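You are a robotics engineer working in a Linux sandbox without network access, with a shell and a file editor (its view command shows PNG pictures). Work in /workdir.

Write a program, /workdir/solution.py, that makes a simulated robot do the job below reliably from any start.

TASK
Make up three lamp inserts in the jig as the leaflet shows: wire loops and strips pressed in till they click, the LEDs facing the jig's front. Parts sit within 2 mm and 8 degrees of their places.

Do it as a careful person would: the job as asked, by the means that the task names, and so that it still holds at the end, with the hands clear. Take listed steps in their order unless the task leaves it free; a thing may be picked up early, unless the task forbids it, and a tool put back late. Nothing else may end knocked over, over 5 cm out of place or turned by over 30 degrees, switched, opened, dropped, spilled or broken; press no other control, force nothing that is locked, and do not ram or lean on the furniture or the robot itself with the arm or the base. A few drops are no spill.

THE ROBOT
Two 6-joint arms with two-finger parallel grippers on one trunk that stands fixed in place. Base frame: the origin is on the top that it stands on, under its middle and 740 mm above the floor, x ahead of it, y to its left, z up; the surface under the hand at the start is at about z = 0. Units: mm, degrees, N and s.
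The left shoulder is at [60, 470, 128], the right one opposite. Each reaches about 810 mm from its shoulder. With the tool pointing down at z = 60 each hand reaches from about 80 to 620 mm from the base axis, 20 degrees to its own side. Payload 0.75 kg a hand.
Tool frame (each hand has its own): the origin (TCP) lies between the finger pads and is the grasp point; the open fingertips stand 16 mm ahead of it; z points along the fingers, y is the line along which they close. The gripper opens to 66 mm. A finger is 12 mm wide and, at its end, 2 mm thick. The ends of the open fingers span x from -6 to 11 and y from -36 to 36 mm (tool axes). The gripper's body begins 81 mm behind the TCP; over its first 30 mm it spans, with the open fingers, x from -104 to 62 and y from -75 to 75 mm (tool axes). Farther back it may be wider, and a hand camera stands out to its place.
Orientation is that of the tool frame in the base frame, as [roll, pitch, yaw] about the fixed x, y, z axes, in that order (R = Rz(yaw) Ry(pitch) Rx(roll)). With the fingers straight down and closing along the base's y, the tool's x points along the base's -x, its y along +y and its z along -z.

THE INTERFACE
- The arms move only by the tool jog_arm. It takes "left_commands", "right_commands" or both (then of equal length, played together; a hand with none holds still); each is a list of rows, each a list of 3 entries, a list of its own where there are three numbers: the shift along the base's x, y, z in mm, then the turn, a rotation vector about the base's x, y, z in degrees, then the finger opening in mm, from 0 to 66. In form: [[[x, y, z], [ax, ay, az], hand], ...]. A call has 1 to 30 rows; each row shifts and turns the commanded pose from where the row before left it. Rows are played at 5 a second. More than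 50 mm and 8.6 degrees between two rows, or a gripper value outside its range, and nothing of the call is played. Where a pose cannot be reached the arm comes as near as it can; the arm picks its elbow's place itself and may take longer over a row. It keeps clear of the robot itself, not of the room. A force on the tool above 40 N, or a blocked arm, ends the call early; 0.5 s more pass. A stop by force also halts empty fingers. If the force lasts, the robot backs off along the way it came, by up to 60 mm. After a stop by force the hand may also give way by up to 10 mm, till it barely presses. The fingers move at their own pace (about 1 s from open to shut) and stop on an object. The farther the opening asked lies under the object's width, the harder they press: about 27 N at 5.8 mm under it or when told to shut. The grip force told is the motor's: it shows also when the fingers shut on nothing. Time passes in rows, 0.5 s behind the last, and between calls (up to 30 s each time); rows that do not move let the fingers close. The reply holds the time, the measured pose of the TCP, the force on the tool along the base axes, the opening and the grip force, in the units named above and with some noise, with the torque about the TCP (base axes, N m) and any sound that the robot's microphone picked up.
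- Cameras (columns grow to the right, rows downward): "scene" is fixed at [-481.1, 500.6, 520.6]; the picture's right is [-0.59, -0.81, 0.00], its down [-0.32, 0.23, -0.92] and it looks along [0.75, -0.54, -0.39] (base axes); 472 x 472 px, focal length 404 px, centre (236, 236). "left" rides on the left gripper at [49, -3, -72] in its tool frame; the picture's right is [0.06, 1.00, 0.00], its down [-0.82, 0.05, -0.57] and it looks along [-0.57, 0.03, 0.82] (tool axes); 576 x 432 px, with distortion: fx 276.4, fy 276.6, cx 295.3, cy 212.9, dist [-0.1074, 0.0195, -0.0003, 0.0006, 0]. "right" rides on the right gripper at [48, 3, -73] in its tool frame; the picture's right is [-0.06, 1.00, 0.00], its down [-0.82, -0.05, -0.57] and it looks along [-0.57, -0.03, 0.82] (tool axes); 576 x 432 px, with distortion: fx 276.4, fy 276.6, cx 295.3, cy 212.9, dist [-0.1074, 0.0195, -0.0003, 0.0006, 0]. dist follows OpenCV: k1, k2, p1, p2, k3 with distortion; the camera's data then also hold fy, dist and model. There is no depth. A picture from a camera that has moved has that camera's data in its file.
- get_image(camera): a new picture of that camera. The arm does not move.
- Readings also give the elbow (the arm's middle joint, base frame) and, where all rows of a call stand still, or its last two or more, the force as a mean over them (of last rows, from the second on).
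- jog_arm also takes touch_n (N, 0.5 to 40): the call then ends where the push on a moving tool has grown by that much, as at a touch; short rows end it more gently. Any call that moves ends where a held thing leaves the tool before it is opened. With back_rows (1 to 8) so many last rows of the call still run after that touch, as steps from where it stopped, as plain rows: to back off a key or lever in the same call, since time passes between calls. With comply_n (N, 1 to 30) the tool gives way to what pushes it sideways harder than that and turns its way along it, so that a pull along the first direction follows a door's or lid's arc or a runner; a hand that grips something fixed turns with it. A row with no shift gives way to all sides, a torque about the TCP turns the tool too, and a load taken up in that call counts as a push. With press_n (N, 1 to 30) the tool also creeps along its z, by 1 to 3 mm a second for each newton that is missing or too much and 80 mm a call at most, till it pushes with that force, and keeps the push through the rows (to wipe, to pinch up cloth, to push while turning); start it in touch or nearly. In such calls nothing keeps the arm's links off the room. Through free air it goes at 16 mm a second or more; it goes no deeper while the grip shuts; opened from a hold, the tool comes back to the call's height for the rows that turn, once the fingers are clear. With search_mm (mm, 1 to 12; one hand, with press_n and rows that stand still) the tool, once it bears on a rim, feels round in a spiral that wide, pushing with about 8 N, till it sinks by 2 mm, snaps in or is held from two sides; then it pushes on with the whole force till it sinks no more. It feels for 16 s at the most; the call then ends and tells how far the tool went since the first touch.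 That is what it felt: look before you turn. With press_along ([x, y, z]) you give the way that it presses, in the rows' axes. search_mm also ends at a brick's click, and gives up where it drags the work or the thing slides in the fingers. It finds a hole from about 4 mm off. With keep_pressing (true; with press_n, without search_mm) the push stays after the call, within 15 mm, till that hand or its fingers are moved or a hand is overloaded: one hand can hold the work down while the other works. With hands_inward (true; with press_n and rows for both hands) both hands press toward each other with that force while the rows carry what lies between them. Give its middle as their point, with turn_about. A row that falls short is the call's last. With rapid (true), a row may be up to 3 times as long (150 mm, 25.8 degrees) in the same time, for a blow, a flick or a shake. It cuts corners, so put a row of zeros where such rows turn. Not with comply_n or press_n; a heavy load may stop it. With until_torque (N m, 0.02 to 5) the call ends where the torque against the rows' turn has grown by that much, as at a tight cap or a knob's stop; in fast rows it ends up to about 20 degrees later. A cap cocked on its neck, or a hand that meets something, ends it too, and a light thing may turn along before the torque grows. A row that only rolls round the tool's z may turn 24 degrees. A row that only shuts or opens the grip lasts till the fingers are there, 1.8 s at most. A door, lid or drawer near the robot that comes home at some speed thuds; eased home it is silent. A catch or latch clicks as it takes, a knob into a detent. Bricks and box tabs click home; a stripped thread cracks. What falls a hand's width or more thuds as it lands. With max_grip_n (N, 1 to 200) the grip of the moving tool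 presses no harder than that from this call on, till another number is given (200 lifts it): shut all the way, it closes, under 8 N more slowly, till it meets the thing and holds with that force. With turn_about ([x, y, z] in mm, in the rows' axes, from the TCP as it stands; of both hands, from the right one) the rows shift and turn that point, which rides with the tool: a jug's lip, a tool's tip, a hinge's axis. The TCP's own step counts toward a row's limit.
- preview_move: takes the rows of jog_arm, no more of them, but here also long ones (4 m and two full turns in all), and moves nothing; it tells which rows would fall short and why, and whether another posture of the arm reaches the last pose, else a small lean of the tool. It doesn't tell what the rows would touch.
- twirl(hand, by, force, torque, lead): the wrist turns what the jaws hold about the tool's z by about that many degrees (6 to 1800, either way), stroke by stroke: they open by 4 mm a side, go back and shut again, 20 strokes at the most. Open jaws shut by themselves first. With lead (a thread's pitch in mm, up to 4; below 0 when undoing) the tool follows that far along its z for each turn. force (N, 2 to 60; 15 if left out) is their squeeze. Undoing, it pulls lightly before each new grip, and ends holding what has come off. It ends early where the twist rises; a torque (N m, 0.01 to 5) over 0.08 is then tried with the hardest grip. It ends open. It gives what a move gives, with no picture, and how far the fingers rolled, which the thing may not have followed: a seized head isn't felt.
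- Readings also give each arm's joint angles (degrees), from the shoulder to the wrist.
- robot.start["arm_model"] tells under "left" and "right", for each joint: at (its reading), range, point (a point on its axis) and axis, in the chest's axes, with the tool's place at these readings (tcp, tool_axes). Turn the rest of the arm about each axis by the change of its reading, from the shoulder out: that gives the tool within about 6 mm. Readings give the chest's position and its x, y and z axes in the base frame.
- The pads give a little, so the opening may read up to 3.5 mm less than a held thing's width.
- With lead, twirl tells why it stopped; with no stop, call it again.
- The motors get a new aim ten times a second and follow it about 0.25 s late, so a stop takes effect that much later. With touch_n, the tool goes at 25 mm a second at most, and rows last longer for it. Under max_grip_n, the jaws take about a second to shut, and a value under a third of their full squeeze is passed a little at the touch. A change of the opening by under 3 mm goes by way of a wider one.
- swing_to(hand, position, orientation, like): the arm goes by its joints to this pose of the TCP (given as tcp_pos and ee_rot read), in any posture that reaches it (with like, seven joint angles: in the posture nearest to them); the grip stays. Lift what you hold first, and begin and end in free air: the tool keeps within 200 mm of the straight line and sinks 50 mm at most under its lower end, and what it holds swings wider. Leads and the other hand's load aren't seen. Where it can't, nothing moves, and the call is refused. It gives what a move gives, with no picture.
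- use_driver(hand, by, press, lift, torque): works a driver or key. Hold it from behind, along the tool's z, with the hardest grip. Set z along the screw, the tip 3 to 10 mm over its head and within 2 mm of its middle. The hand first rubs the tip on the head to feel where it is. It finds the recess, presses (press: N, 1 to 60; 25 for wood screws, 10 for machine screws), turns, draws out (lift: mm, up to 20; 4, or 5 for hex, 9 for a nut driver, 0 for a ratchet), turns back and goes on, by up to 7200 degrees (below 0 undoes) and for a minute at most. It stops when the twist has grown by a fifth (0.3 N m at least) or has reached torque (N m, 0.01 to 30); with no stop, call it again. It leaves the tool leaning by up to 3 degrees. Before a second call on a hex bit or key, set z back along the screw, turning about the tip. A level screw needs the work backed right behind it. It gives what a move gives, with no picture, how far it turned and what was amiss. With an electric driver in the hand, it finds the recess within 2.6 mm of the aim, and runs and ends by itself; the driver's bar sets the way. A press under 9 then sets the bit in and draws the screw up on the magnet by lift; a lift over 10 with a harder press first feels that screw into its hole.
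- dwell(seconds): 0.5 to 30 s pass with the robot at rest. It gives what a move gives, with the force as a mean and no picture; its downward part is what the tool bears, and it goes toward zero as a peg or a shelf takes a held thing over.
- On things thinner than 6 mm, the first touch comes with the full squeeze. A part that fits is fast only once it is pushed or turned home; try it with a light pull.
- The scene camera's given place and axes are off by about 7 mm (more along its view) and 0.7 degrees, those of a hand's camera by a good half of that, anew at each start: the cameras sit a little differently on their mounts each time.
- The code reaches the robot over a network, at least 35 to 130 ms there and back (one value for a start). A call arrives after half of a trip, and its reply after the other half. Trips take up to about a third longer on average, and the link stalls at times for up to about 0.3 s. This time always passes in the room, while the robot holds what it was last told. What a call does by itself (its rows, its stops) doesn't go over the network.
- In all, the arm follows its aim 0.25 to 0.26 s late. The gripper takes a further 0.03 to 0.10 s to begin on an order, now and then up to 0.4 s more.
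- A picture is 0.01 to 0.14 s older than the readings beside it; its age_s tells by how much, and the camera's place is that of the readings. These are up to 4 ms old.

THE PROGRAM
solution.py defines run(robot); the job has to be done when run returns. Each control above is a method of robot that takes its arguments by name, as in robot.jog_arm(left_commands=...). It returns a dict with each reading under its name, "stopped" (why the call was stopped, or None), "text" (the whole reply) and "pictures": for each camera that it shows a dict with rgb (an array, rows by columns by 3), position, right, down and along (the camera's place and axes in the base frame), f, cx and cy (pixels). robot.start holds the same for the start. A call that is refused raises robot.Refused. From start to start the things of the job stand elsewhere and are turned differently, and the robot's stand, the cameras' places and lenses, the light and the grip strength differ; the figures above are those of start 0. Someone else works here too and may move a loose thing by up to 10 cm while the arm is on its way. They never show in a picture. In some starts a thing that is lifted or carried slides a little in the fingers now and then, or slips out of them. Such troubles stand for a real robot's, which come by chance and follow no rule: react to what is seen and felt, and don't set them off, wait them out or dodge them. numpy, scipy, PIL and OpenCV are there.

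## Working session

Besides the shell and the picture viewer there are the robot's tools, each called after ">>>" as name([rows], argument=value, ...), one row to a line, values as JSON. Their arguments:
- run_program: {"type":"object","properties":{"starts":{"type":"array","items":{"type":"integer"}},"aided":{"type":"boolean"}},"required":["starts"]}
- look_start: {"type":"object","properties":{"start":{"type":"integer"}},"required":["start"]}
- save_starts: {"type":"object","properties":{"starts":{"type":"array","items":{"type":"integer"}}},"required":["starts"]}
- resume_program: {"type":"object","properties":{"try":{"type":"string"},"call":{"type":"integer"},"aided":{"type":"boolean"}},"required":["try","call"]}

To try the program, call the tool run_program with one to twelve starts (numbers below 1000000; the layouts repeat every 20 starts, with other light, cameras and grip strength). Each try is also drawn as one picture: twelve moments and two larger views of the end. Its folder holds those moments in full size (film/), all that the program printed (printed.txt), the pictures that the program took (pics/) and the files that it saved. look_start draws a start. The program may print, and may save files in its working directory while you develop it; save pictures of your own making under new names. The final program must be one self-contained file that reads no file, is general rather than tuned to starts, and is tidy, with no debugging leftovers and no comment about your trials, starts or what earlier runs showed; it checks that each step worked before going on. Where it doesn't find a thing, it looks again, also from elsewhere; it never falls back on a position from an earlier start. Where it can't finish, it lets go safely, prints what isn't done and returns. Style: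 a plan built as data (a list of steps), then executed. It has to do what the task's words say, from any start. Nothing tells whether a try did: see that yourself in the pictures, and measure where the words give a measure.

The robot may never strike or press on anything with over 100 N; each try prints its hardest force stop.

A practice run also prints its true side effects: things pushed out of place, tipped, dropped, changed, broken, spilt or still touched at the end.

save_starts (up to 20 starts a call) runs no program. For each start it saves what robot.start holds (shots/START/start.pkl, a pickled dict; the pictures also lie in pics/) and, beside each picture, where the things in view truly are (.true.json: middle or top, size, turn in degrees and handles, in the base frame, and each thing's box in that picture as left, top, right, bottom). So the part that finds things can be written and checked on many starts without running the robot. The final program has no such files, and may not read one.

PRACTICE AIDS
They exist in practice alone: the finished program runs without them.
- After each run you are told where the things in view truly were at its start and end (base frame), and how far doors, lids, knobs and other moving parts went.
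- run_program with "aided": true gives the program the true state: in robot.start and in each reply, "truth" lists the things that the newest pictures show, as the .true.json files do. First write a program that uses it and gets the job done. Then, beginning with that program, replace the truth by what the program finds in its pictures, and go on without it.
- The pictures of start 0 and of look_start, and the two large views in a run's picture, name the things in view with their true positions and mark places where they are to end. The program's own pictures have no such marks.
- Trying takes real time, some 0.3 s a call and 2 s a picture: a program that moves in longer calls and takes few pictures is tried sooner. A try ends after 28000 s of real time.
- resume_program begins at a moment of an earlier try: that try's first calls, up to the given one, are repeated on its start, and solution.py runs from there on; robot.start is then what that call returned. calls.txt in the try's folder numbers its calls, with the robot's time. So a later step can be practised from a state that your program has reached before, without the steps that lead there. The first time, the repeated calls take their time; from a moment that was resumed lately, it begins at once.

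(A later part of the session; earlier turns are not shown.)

```bash
cd /workdir && wc -l src/*.py dev/*.py && cat dev/build.sh && cat dev/harness.py
```

```text
    63 src/a_math.py
    68 src/b_shapes_core.py
   100 src/b_shapes_parts.py
   238 src/c_vision.py
    57 src/d_kinematics.py
   152 src/e_room.py
    72 src/f_belief.py
   208 src/g_arm.py
   129 src/h_things.py
   215 src/i_bench.py
    69 src/j_grasps.py
    98 src/k_work.py
    38 dev/base.py
    30 dev/e1.py
    33 dev/e2.py
    43 dev/e3.py
    23 dev/e4.py
    32 dev/e5.py
    27 dev/e6.py
    53 dev/harness.py
    37 dev/kin.py
     9 dev/layouts.py
    11 dev/lib.py
   112 dev/models.py
    17 dev/rec.py
     7 dev/seen.py
    14 dev/show.py
    80 dev/tools.py
  2035 total
#!/bin/bash
# build.sh LAST LOUD [RESUME]
cd /workdir; { cat src/*.py; echo; echo "LAST, LOUD, RESUME = ${1:-99}, ${2:-0}, '${3}'"; cat dev/harness.py; } > solution.py; python3 -m py_compile solution.py


import pickle, time, traceback, os, sys, io
np.set_printoptions(precision=2, suppress=True, linewidth=220)
NOTES, MEASURES, REC = [], [], None
def DEBUG(level, *what):
    call = REC.count if REC else 0
    if level == 3:
        _, photo, thing, guess, doubt, found, good = what
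        MEASURES.append((call, thing.kind.name, guess, found.at, found.score, good, doubt, photo.arm.camera.local, photo.width,
                         [(t.kind.name, inv(photo.at) @ t.at) for t in BENCH.things if t is not thing and t.kind is not LEAFLET]))
        what = ('  see', thing.kind.name, good, round(found.score, 2), 'inn', twist_of(inv(guess) @ found.at), 'prior', np.sqrt(np.diag(doubt)), 'noise', np.sqrt(np.diag(noise_of(found))))
    line = f'[{call}] ' + ' '.join(f'{w:.2f}' if isinstance(w, float) else str(w) for w in what)
    NOTES.append(line)
    if level <= LOUD: print(line)
class Recorder:
    def __init__(s, robot, count=0):
        s._r = robot; s.start = robot.start; s.Refused = robot.Refused; s.log = {count: ('start', {}, robot.start)}; s.t0 = time.time(); s.count = count
    def __getattr__(s, name):
        def call(**k):
            r = getattr(s._r, name)(**k); s.count += 1; s.log[s.count] = (name, k, r); return r
        return call
def named():
    return {id(v): k for k, v in globals().items() if isinstance(v, (Kind, Recorder)) or isinstance(v, type) and v.__module__ == Kind.__module__}
def save_state(path, state):
    names = named()
    class P(pickle.Pickler):
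        def persistent_id(s, o):
            if isinstance(o, Photo): return 'NOTHING'
            return names.get(id(o))
        def reducer_override(s, o):
            if id(type(o)) in names: return object.__new__, (type(o),), o.__dict__
            return NotImplemented
    with open(path, 'wb') as f: P(f).dump(state)
NOTHING = None
def load_state(path):
    class U(pickle.Unpickler):
        def persistent_load(s, k): return globals()[k]
    return U(open(path, 'rb')).load()
def run(robot):
    global REC, BENCH
    REC = Recorder(robot); first = 0
    try:
        if RESUME:
            BENCH, first, REC.count = load_state(RESUME); REC.log = {}
        else: BENCH = Bench(REC)
        for n in range(first, min(LAST, len(PLAN))):
            DEBUG(0, '==', n, PLAN[n][0].__name__, PLAN[n][1:], 'wall', round(time.time() - REC.t0))
            PLAN[n][0](BENCH, *PLAN[n][1:])
            save_state(f'state{n + 1}.pkl', (BENCH, n + 1, REC.count))
    except Exception: DEBUG(0, traceback.format_exc())
    pickle.dump((REC.log, MEASURES), open('log.pkl', 'wb')); open('notes.txt', 'w').write('\n'.join(NOTES))
    print('calls', REC.count, 'pics', sum(n == 'get_image' for n, _, _ in REC.log.values()), 'wall', round(time.time() - REC.t0), 'cpu', round(time.process_time()))
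```

```bash
cd /workdir && cat src/a_math.py src/b_shapes_core.py src/b_shapes_parts.py
```

```text
import itertools
from functools import cached_property

import cv2
import numpy as np
from scipy.optimize import least_squares
from scipy.spatial.transform import Rotation

# ---------------------------------------------------------------- poses (4 x 4 matrices; mm and degrees)

X, Y, Z = np.eye(3)


def turn(vector):
    return Rotation.from_rotvec(np.array(vector, float), degrees=True).as_matrix()


def turn_of(matrix):
    return Rotation.from_matrix(matrix[:3, :3]).as_rotvec(degrees=True)


def pose(place=(0, 0, 0), rotation=None):
    result = np.eye(4)
    result[:3, 3] = place
    if rotation is not None:
        result[:3, :3] = rotation
    return result


def flat(x, y, z=0.0, yaw=0.0):
    return pose((x, y, z), turn(Z * yaw))


def nudge(twist):
    return pose(twist[:3], turn(twist[3:]))


def twist_of(matrix):
    return np.r_[matrix[:3, 3], turn_of(matrix)]


def inv(matrix):
    return pose(-matrix[:3, :3].T @ matrix[:3, 3], matrix[:3, :3].T)


def apply(matrix, points):
    return np.asarray(points, float) @ matrix[:3, :3].T + matrix[:3, 3]


def yaw_of(matrix):
    return np.degrees(np.arctan2(matrix[1, 0], matrix[0, 0]))


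def norm(vector):
    return float(np.linalg.norm(vector))


def wrap(angle, period=360.0):
    return (angle + period / 2) % period - period / 2


def spread(*sigmas):
    return np.diag(np.square(np.array(sigmas, float)))


# ---------------------------------------------------------------- shapes of the parts and fixtures

WOOD, WHITE, SHADE, GREY = (165, 130, 82), (190, 190, 182), (135, 128, 122), (118, 126, 124)
DARK, BLACK, COPPER = (62, 64, 60), (24, 22, 22), (120, 76, 45)
BLUE, NAVY, PLATE, BOARD = (55, 80, 125), (26, 42, 72), (78, 58, 54), (100, 75, 46)
STEEL, RUST = (135, 140, 160), (105, 48, 28)

BOARD_TOP, POST_X, POST_TOP, TOWER_TOP, STRIP_LENGTH = 12.0, 11.92, 9.74, 21.2, 288.0
RINGS = [flat(0, y, 0, 180) for y in (-90, 0, 90)]
LOOP_HOLDERS = [flat(x, y, 0, 90) for x in (-26, 26) for y in (-45, 0, 45)]
STRIP_HOLDERS = [flat(0, y, 0, 180) for y in (58, 0, -58)]


def oblong(x0, x1, y0, y1, z):
    return np.array([[x0, y0, z], [x1, y0, z], [x1, y1, z], [x0, y1, z]], float)


def centred(x, y, half_x, half_y, z):
    return oblong(x - half_x, x + half_x, y - half_y, y + half_y, z)


def circle(radius, z, sides=32, start=0.0, end=360.0):
    angles = np.radians(np.linspace(start, end, sides + 1))
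    return np.stack([radius * np.cos(angles), radius * np.sin(angles), np.full(sides + 1, float(z))], 1)


class Shape:
    """Quads, anticlockwise from outside, in patches of one colour each."""

    def __init__(self):
        self.quads, self.patch, self.colours = np.zeros((0, 4, 3)), np.zeros(0, int), np.zeros((0, 3))

    @property
    def corners(self):
        return self.quads.reshape(-1, 3)

    def add(self, quads, colour):
        quads = np.reshape(quads, (-1, 4, 3))
        self.patch = np.r_[self.patch, np.full(len(quads), len(self.colours))]
        self.quads, self.colours = np.concatenate([self.quads, quads]), np.vstack([self.colours, colour])
        return self

    def strip(self, first, second, colour, patches=1):
        """The surface between two lines."""
        for quads in np.array_split(np.stack([first[:-1], first[1:], second[1:], second[:-1]], 1), patches):
            self.add(quads, colour)
        return self

    def sleeve(self, first, second, colour, patches=4):
        """The surface between two closed outlines."""
        return self.strip(np.vstack([first, first[:1]]), np.vstack([second, second[:1]]), colour, patches)

    def block(self, top, foot, colour, side):
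        return self.add(top, colour).sleeve(top * [1, 1, 0] + Z * foot, top, side)

    def socket(self, outlines, foot, colour, side, funnel):
        """A post with a funnelled hole, from the outlines of its top, its mouth and its throat."""
        top, mouth, throat = outlines
        self.sleeve(top * [1, 1, 0] + Z * foot, top, side).sleeve(top, mouth, colour, 1)
        return self.sleeve(mouth, throat, funnel).add(throat, DARK)

    def join(self, other, at):
        self.patch = np.r_[self.patch, other.patch + len(self.colours)]
        self.quads = np.concatenate([self.quads, apply(at, other.quads)])
        self.colours = np.vstack([self.colours, other.colours])
        return self


def cap_shape():
    """Origin under the middle of the disc, x toward the tab."""
    shape = Shape()
    profile = ((21, 0), (21, 1.86), (19.75, 1.86), (19.75, 3.76), (18.41, 3.76), (18.41, 1.36), (0, 1.36))
    for outer, inner, colour in zip(profile, profile[1:], (SHADE, WHITE, SHADE, WHITE, GREY, GREY)):
        shape.strip(circle(*outer), circle(*inner), colour, 4 if inner[0] else 1)
    shape.block(centred(0, 0, 6.48, 12.76, 12.54), 1.36, WHITE, SHADE)
    tower = [centred(0, 0, 3.18, 7.59, TOWER_TOP), centred(0, 0, 2.4, 6.81, TOWER_TOP), centred(0, 0, 1, 5.35, 19.24)]
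    shape.socket(tower, 12.54, WHITE, SHADE, SHADE)
    for x, y in itertools.product((POST_X, -POST_X), (6.95, -6.95)):
        post = [centred(x, y, half, half, z) for half, z in ((2.85, POST_TOP), (2.23, POST_TOP), (0.72, 7.92))]
        shape.socket(post, 1.36, GREY, DARK, (85, 90, 88))
    shape.block(oblong(19.8, 25.31, -2.46, 2.46, 3.8), 0, WHITE, SHADE)
    shape.block(oblong(9.1, 14.3, -3.97, 3.97, 4.93), 1.36, COPPER, DARK)
    shape.add([centred(3.5, 10.89, 1.5, 0.3, 12.6), centred(3.5, 10.89, 0.3, 1.5, 12.6)], DARK)
    shape.add([centred(0, y, 2.4, 0.3, 12.6) for y in (7.81, -7.81)], DARK)
    return shape.add([centred(0, y, 2.29, 1.71, 12.6) for y in (11.05, -11.05)], (110, 100, 96))


def loop_shape():
    """Origin between the tips of the pins, z up, y from leg to leg."""
    def wire(path, radius):
        along = np.gradient(path, axis=0)
        across = np.cross(along / np.linalg.norm(along, axis=1, keepdims=True), X)
        section = circle(radius, 0, 8)[None]
        rings = path[:, None] + section[..., :1] * X + section[..., 1:2] * across[:, None]
        return np.stack([rings[:-1, :-1], rings[:-1, 1:], rings[1:, 1:], rings[1:, :-1]], 2)

    arch = [(0, 7.05 * x, 17.36 + 6.68 * y) for x, y, _ in circle(1, 0, 10, 0, 180)]
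    body = wire(np.array([(0, 7.05, 5), (0, 7.05, 16.4), *arch, (0, -7.05, 16.4), (0, -7.05, 5)]), 0.95)
    shape = Shape()
    for part in np.split(body, (2, 5, 9, 12)):
        shape.add(part, (185, 183, 180))
    for y in (7.05, -7.05):
        shape.add(wire(np.array([(0, y, 0), (0, y, 5.0)]), 0.5), (110, 105, 100))
    return shape


def strip_shape():
    """Origin in the middle of the lower end, z up, the LEDs toward x."""
    shape = Shape().block(centred(0, 0, 0.9, 5, STRIP_LENGTH), 0, RUST, STEEL)
    shape.colours[[1, 3, 4]] = RUST
    return shape


def ring_shape():
    """Origin in the middle, on the plate; the gap is toward x."""
    def outline(radius, z):
        line = circle(radius, z, 17, 10, 350)
        line[[0, -1], 1] = 3.84, -3.84
        return line

    lines = [outline(*corner) for corner in ((27.2, 0), (27.2, 6.48), (23.53, 6.48), (21.59, 4.04), (21.59, 0))]
    ring = Shape()
    for outer, inner, colour, patches in zip(lines, lines[1:], (NAVY, BLUE, BLUE, NAVY), (4, 2, 6, 4)):
        ring.strip(outer, inner, colour, patches)
    return ring.add([lines[n][0] for n in (0, 1, 2, 4)], NAVY).add([lines[n][-1] for n in (4, 2, 1, 0)], NAVY)


def plate_shape():
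    """The jig without its rings. Origin in the middle one, on the plate; the front is toward -x."""
    shape = Shape().block(oblong(-52, 43.7, -139.8, 139.8, 0), -BOARD_TOP, PLATE, (40, 25, 20))
    return shape.add(oblong(-48.6, -37.4, -48.2, 48.2, 0.2), (170, 168, 160))


def rack_shape(board, holder, slot, height, seats):
    """Origin in the middle of the board's top."""
    shape = Shape().block(centred(0, 0, *board, 0), -BOARD_TOP, BOARD, (60, 42, 22))
    top, mouth = centred(0, 0, *holder, height), centred(0, 0, *slot, height)
    for seat in seats:
        shape.join(Shape().sleeve(top * [1, 1, 0], top, (36, 54, 90)).sleeve(top, mouth, BLUE, 1).add(mouth, NAVY), seat)
    return shape


def finger_shape(opening):
    """Both fingers, in the tool's frame."""
    tip, middle = oblong(-1.3, 8.6, 0, 2, 16), oblong(-16.2, 16.7, 4.1, 20, -25)
    root, carriage = oblong(-27, 25, 7, 25, -55), oblong(-27, 25, 7, 25, -75)
    finger = Shape().add(tip, BLACK).sleeve(middle, tip, BLACK).sleeve(root, middle, BLACK).sleeve(carriage, root, BLACK)
    shape = Shape().join(finger, pose(Y * opening / 2))
    finger.quads = (finger.quads * [1, -1, 1])[:, ::-1]
    return shape.join(finger, pose(-Y * opening / 2))


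def finger_edges(opening):
    """Points on the edges that a hand's camera sees as the outline of its fingers, and those edges' directions."""
    edges = (((16.74, 20.05, -25), (8.57, 2.05, 16), 24), ((7.7, 0, 16), (-0.4, 0, 16), 5), ((-1.28, -0.09, 16), (-21.65, 5.61, -40), 24))
    points, directions = [], []
    for sign, (first, last, count) in itertools.product((1, -1), edges):
        line = (np.linspace(first, last, count + 2)[1:-1] + Y * opening / 2) * [1, sign, 1]
        points.append(line)
        directions.append(np.gradient(line, axis=0) * sign)
    return np.concatenate(points), np.concatenate(directions)


def leaflet_shape():
    """Origin in the middle of the face's lower edge; it faces -x and leans back."""
    return Shape().join(Shape().add(oblong(0, 297, -210, 210, 0), WHITE), pose(rotation=turn(Y * -63)))
```

```bash
cd /workdir && cat src/c_vision.py src/d_kinematics.py
```

```text
# ---------------------------------------------------------------- vision: draw a model, match it to a picture

class View:
    """A picture with the lens distortion taken out. `read` is the camera's pose as the robot tells it."""

    def __init__(self, shot):
        rgb = np.sqrt(np.asarray(shot["rgb"], np.float32) / 255)
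        margin = 40 if "dist" in shot else 0
        self.f, self.centre = float(shot["f"]), np.array([shot["cx"], shot["cy"]], float) + margin
        lens = np.array([[self.f, 0, shot["cx"]], [0, shot.get("fy", self.f), shot["cy"]], [0, 0, 1]])
        ideal = np.array([[self.f, 0, self.centre[0]], [0, self.f, self.centre[1]], [0, 0, 1]])
        height, width = rgb.shape[:2]
        self.size = np.array([width, height]) + 2 * margin
        u, v = cv2.initUndistortRectifyMap(lens, np.array(shot.get("dist", np.zeros(5)), float), None, ideal,
                                           tuple(int(n) for n in self.size), cv2.CV_32FC1)
        self.image = cv2.remap(rgb, u, v, cv2.INTER_CUBIC, borderMode=cv2.BORDER_REPLICATE)
        self.usable = (u > 1) & (v > 1) & (u < width - 2) & (v < height - 2)
        axes = np.array([shot["right"], shot["down"], shot["along"]], float).T
        self.read = pose(shot["position"], Rotation.from_matrix(axes).as_matrix())

    def pixels(self, points):
        """Where points given in the camera's frame show."""
        points = np.asarray(points, float)
        return points[..., :2] / np.maximum(points[..., 2:], 1.0) * self.f + self.centre

    def rays(self, pixels):
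        plane = (np.asarray(pixels, float) - self.centre) / self.f
        return np.concatenate([plane, np.ones_like(plane[..., :1])], -1)

    def on_level(self, camera, pixels, height):
        """The points at that height which show at these pixels, for a camera at that pose."""
        rays = self.rays(pixels) @ camera[:3, :3].T
        return camera[:3, 3] + rays * (height - camera[2, 3]) / np.minimum(rays[..., 2:], -1e-3)


def rasterise(quads, focal, centre, width, height):
    """The number of the nearest quad at each pixel (-1 for none), and the inverse of its depth."""
    normals = np.cross(quads[:, 2] - quads[:, 0], quads[:, 3] - quads[:, 1])
    offsets = np.einsum("ij,ij->i", normals, quads[:, 0])
    shown = np.flatnonzero((offsets < -1e-6) & (quads[..., 2].min(1) > 5))
    corners = quads[shown, :, :2] / quads[shown, :, 2:] * focal + centre
    planes = normals[shown] / offsets[shown, None]

    def runs(first, last):
        counts = np.maximum(last - first, 0)
        owner = np.repeat(np.arange(len(counts)), counts)
        return owner, np.arange(counts.sum()) + np.repeat(first - np.cumsum(counts) + counts, counts)

    def whole(values, limit):
        return np.clip(np.ceil(values), 0, limit).astype(int)

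    face, row = runs(whole(corners[..., 1].min(1), height), whole(corners[..., 1].max(1), height))
    start, end = corners[face], np.roll(corners, -1, 1)[face]
    above, below = start[..., 1] - row[:, None], end[..., 1] - row[:, None]
    crosses = (above <= 0) != (below <= 0)
    column = start[..., 0] + (end[..., 0] - start[..., 0]) * above / np.where(crosses, above - below, 1)
    span, column = runs(whole(np.where(crosses, column, 1e6).min(1), width),
                        whole(np.where(crosses, column, -1e6).max(1), width))
    slope = planes[face, 0] / focal
    base = planes[face, 1] * (row - centre[1]) / focal + planes[face, 2] - slope * centre[0]
    keys = ((slope[span] * column + base[span]) * 1e9).astype(np.int64) * 4096 + (shown[face] + 1)[span]
    buffer = np.zeros(width * height, np.int64)
    np.maximum.at(buffer, (row * width)[span] + column, keys)
    buffer = buffer.reshape(height, width)
    return (buffer & 4095) - 1, (buffer >> 12) * 1e-9


def band_pass(stack, blur):
    """Keeps the edges of a stack of pictures, and drops their grain and their smooth shading."""
    fine = cv2.GaussianBlur(stack, (0, 0), blur)
    return (fine - cv2.GaussianBlur(fine, (0, 0), 2.2)).reshape(stack.shape)


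class Window:
    """A part of a view, scaled down by `shrink`, in which models are drawn and compared with the picture."""
    FINE = 3

    def __init__(self, view, points, shrink=1.0, margin=9):
        pixels = view.pixels(points)
        low = np.clip(np.floor(pixels.min(0) - margin * shrink), 0, view.size).astype(int)
        high = np.clip(np.ceil(pixels.max(0) + margin * shrink), 0, view.size).astype(int)
        self.width, self.height = (int(n) for n in (high - low) // shrink)
        self.empty = min(self.width, self.height) < 12
        if self.empty:
            return
        self.f, self.centre = view.f / shrink, (view.centre - low) / shrink
        part = np.s_[low[1]:high[1], low[0]:high[0]]
        image, usable = view.image[part], view.usable[part].astype(np.float32)
        if shrink > 1:
            scale, size = np.eye(2, 3) / shrink, (self.width, self.height)
            image = cv2.warpAffine(cv2.GaussianBlur(image, (0, 0), 0.4 * shrink), scale, size)
            usable = cv2.warpAffine(usable, scale, size)
        self.image = np.ascontiguousarray(image)
        self.edges = band_pass(self.image, 0.6)
        self.usable = cv2.erode(usable, np.ones((5, 5), np.uint8)) > 0.99
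        self.blur = float(np.hypot(0.7, 0.9 / shrink))

    def draw(self, bodies):
        """Draws (shape, pose in the camera's frame) pairs: each patch's share of each pixel, and what is in front."""
        quads = np.concatenate([apply(at, shape.quads) for shape, at in bodies])
        firsts = np.cumsum([1] + [len(shape.colours) for shape, _ in bodies])
        patch = np.concatenate([[0]] + [shape.patch + first for (shape, _), first in zip(bodies, firsts)])
        owner = np.concatenate([[-1]] + [np.full(len(shape.patch), n) for n, (shape, _) in enumerate(bodies)])
        colours = np.concatenate([[WOOD]] + [shape.colours for shape, _ in bodies])
        fine, width, height = self.FINE, self.width, self.height
        quad, nearness = rasterise(quads, self.f * fine, self.centre * fine + (fine - 1) / 2, width * fine, height * fine)
        drawn = patch[quad + 1]
        seen = np.bincount(drawn.ravel(), minlength=len(colours)) > 0
        index = (np.cumsum(seen) - 1)[drawn]
        cell = (np.arange(height * fine) // fine * width)[:, None] + np.arange(width * fine) // fine
        count = int(seen.sum())
        shares = np.bincount((cell * count + index).ravel(), minlength=height * width * count)
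        shares = shares.reshape(height, width, count).astype(np.float32) / fine ** 2
        front = cv2.dilate(np.floor(nearness * 1e6) * 64 + owner[quad + 1] + 1, np.ones((2 * fine + 1,) * 2, np.uint8))
        front = front[fine // 2::fine, fine // 2::fine].astype(np.int64)
        return shares, np.sqrt(colours[seen] / 255.0), (front & 63) - 1, (front >> 6) * 1e-6

    def explain(self, shares, colours, weights):
        """Finds the colour of each patch, near its nominal one, that explains the picture's edges best."""
        used = weights > 0
        root = np.sqrt(weights[used])[:, None]
        basis = band_pass(shares, self.blur)[used]
        weighted, target = basis * root, self.edges[used] * root
        nominal = (shares[used] @ colours).mean(0)
        colours = colours * self.image[used].mean(0) / nominal
        normal = (weighted.T @ weighted).astype(float)
        stiff = np.diag(0.03 * np.diag(normal) + 0.05)
        colours = np.linalg.solve(normal + stiff, weighted.T @ target + stiff @ colours).astype(np.float32)
        return colours, self.edges[used] - basis @ colours

    def motion(self, picture, nearness, mine, at):
        """How the drawn picture's edges change with the six parts of a twist of the body at that pose."""
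        row, column = np.nonzero(mine)
        rays = np.stack([(column - self.centre[0]) / self.f, (row - self.centre[1]) / self.f, np.ones(len(row))], 1)
        near = np.maximum(nearness[mine], 1e-4)[:, None]
        lever = rays / near - at[:3, 3]
        moves = np.concatenate([np.broadcast_to(at[:3, :3].T, (len(row), 3, 3)),
                                np.cross(at[:3, :3].T, lever[:, None]) * np.radians(1)], 1)
        flow = (moves[..., :2] - rays[:, None, :2] * moves[..., 2:]) * (near * self.f)[:, None]
        down, right = np.gradient(picture, axis=(0, 1))
        change = np.zeros((self.height, self.width, 3, 6), np.float32)
        change[mine] = -(right[mine][..., None] * flow[:, None, :, 0] + down[mine][..., None] * flow[:, None, :, 1])
        return band_pass(change.reshape(self.height, self.width, 18), self.blur).reshape(change.shape)


class Match:
    """A body's pose in the camera's frame, its information matrix, and the share of the edges that it explains."""

    def __init__(self, at, information=None, score=0.0, area=0.0):
        self.at, self.score, self.area = at, score, area
        self.information = np.zeros((6, 6)) if information is None else information


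def match(view, shape, guess, doubt, shrinks=(2.0, 1.0), around=(), start=None, rounds=7):
    """Fits the pose of a shape to a view, from coarse to fine.

    `doubt` is the covariance of the guess, as a twist in the shape's frame. `around` lists other
    (shape, pose) pairs, which are drawn where they are.
    """
    at, prior, found = guess if start is None else start, np.linalg.inv(doubt), Match(guess)
    for shrink in shrinks:
        window = Window(view, apply(at, shape.corners), shrink)
        if window.empty:
            return Match(guess)
        for _ in range(rounds):
            shares, colours, owner, nearness = window.draw([(shape, at), *around])
            mine = owner == 0
            used = (cv2.dilate(mine.astype(np.uint8), np.ones((5, 5), np.uint8)) > 0) & window.usable
            if used.sum() < 30:
                return Match(guess)
            weights = used.astype(np.float32)
            _, misfit = window.explain(shares, colours, weights)
            misfit = np.square(misfit).sum(1)
            scale = 2.0 * np.mean(misfit) + 1e-6
            weights[used] = 1 / (1 + misfit / scale)
            colours, misfit = window.explain(shares, colours, weights)
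            jacobian = window.motion(shares @ colours, nearness, mine, at)[used].reshape(-1, 6).astype(float)
            weighted = jacobian * np.repeat(weights[used], 3)[:, None] / (scale * 12)
            information = weighted.T @ jacobian
            step = np.linalg.solve(information + prior, weighted.T @ misfit.ravel() - prior @ twist_of(inv(guess) @ at))
            at = at @ nudge(step * 1.25)
            score = 1 - np.square(misfit).sum() / np.square(window.edges[used]).sum()
            found = Match(at, information, float(score), float(used.sum() * shrink ** 2))
            if step @ (information + prior) @ step < 0.3:
                break
    return found


def slide(view, shape, guess, reach, shrink=2.0, around=()):
    """Slides the drawn shape over the picture by up to `reach` pixels. Gives the best pose and its correlation."""
    window = Window(view, apply(guess, shape.corners), shrink, 6 + reach / shrink)
    if window.empty:
        return guess, -1.0
    shares, colours, owner, _ = window.draw([(shape, guess), *around])
    mine = cv2.dilate((owner == 0).astype(np.uint8), np.ones((3, 3), np.uint8))
    if mine.sum() < 20:
        return guess, -1.0
    left, top, width, height = cv2.boundingRect(mine)
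    part = np.s_[top:top + height, left:left + width]
    mask = np.repeat(mine[part][..., None], 3, 2).astype(np.float32)
    pattern = band_pass((shares @ colours).astype(np.float32), 1.0)[part] * mask
    steps = int(reach / shrink)
    picture = band_pass(window.image, 0.9) * window.usable[..., None]
    picture = np.pad(picture, ((steps, steps), (steps, steps), (0, 0)))
    picture = picture[top:top + height + 2 * steps, left:left + width + 2 * steps]
    energy = np.maximum(cv2.matchTemplate(picture * picture, mask, cv2.TM_CCORR), 0)
    power = float(np.square(pattern).sum())
    agreement = cv2.matchTemplate(picture, pattern, cv2.TM_CCORR) / np.sqrt((energy + 0.03 * power) * power + 1e-9)
    _, best, _, where = cv2.minMaxLoc(agreement)
    middle = apply(guess, shape.corners.mean(0))
    moved = view.rays(view.pixels(middle) + (np.array(where) - steps) * shrink) * middle[2]
    return pose(moved - middle) @ guess, best


def fit_fingers(views, opening, guess):
    """The tool's pose in the camera's frame, from the outline of the dark fingers against changing backgrounds."""
    view, (points, directions) = views[0], finger_edges(opening)
    light = np.max([np.square(each.image.mean(2)) for each in views], 0)
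    twist = np.zeros(6)
    for reach in (30, 14, 6, 3):
        pixels = view.pixels(apply(guess @ nudge(twist), points))
        along = view.pixels(apply(guess @ nudge(twist), points + 0.1 * directions)) - pixels
        outward = along[:, ::-1] * [-1, 1] / np.linalg.norm(along, axis=1, keepdims=True)
        steps = np.arange(-reach, reach + 0.1, 0.25)
        lines = (pixels[:, None] + outward[:, None] * steps[:, None]).astype(np.float32)
        profiles = cv2.remap(light, lines[..., 0], lines[..., 1], cv2.INTER_LINEAR, borderMode=cv2.BORDER_REPLICATE)
        rise = cv2.GaussianBlur(np.gradient(profiles, axis=1), (0, 0), 4, sigmaY=0.01)
        edge, weights = lines[np.arange(len(lines)), rise.argmax(1)], np.clip(rise.max(1) / 0.005, 0, 1) * 6 / reach

        def misfit(trial):
            off = ((view.pixels(apply(guess @ nudge(trial), points)) - edge) * outward).sum(1)
            return np.r_[off * weights, trial / (3, 3, 3, 0.6, 0.6, 0.6)]

        result = least_squares(misfit, twist, loss="cauchy")
        twist = result.x
    return guess @ nudge(twist) if np.percentile(np.abs(result.fun), 70) < 1 else None


# ---------------------------------------------------------------- the arms' geometry

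SHOULDER = {"left": np.array([60.0, 470.0, 128.0]), "right": np.array([60.0, -470.0, 128.0])}
ELBOW, FOREARM, HAND = np.array([59.55, 0.0, 300.0]), 300.0, 199.74
LOWEST, HIGHEST = np.array([-150, -95, 24, -165, 12, -168.0]), np.array([150, 66, 168, 165, 122, 168.0])


def about(axis, degrees):
    """Turns about one axis (0, 1 or 2) by an array of angles."""
    angle, first, second = np.radians(degrees), (axis + 1) % 3, (axis + 2) % 3
    result = np.zeros(np.shape(angle) + (4, 4))
    result[..., axis, axis] = result[..., 3, 3] = 1
    result[..., first, first] = result[..., second, second] = np.cos(angle)
    result[..., second, first], result[..., first, second] = np.sin(angle), -np.sin(angle)
    return result


def links(side, joints):
    """The frames of the six links, the last one at the TCP, for one posture or an array of them."""
    frame, frames = pose(SHOULDER[side]), []
    for n, (step, axis) in enumerate(zip((0 * Z, 0 * Z, ELBOW, FOREARM * Z, 0 * Z, HAND * Z), (2, 1, 1, 2, 1, 2))):
        frame = frame @ pose(step) @ about(axis, np.asarray(joints)[..., n])
        frames.append(frame)
    return frames


def forward(side, joints):
    return links(side, joints)[-1]


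def inverse(side, tool):
    """The joint angles, elbow up and wrist bent down, for one tool pose or an array of them."""
    wrist = tool[..., :3, 3] - HAND * tool[..., :3, 2] - SHOULDER[side]
    upper, crook = norm(ELBOW), np.arctan2(ELBOW[0], ELBOW[2])
    bend = np.arccos(np.clip((np.square(wrist).sum(-1) - upper ** 2 - FOREARM ** 2) / (2 * upper * FOREARM), -1, 1))
    lift = np.arctan2(np.hypot(wrist[..., 0], wrist[..., 1]), wrist[..., 2])
    lift = lift - np.arctan2(FOREARM * np.sin(bend), upper + FOREARM * np.cos(bend))
    arm = np.degrees([np.arctan2(wrist[..., 1], wrist[..., 0]), lift - crook, bend + crook])
    rest = np.swapaxes(about(2, arm[0]) @ about(1, arm[1] + arm[2]), -1, -2)[..., :3, :3] @ tool[..., :3, :3]
    hand = np.degrees([np.arctan2(rest[..., 1, 2], rest[..., 0, 2]), np.arccos(np.clip(rest[..., 2, 2], -1, 1)),
                       np.arctan2(rest[..., 2, 1], -rest[..., 2, 0])])
    return np.moveaxis(np.concatenate([arm, hand]), 0, -1)


def jacobian(side, joints, point=(0, 0, 0)):
    """The shift (mm) and turn (degrees) of a point of the tool, along the base's axes, for one degree of each joint."""
    frames = links(side, joints)
    axes = np.array([frame[:3, axis] for frame, axis in zip(frames, (2, 1, 1, 2, 1, 2))])
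    levers = apply(frames[-1], point) - np.array([frame[:3, 3] for frame in frames])
    return np.hstack([np.radians(np.cross(axes, levers)), axes]).T


def in_range(joints):
    """How far, in degrees, the joints are from the ends of the range that plans may use."""
    return np.minimum(joints - LOWEST, HIGHEST - joints).min(-1)
```

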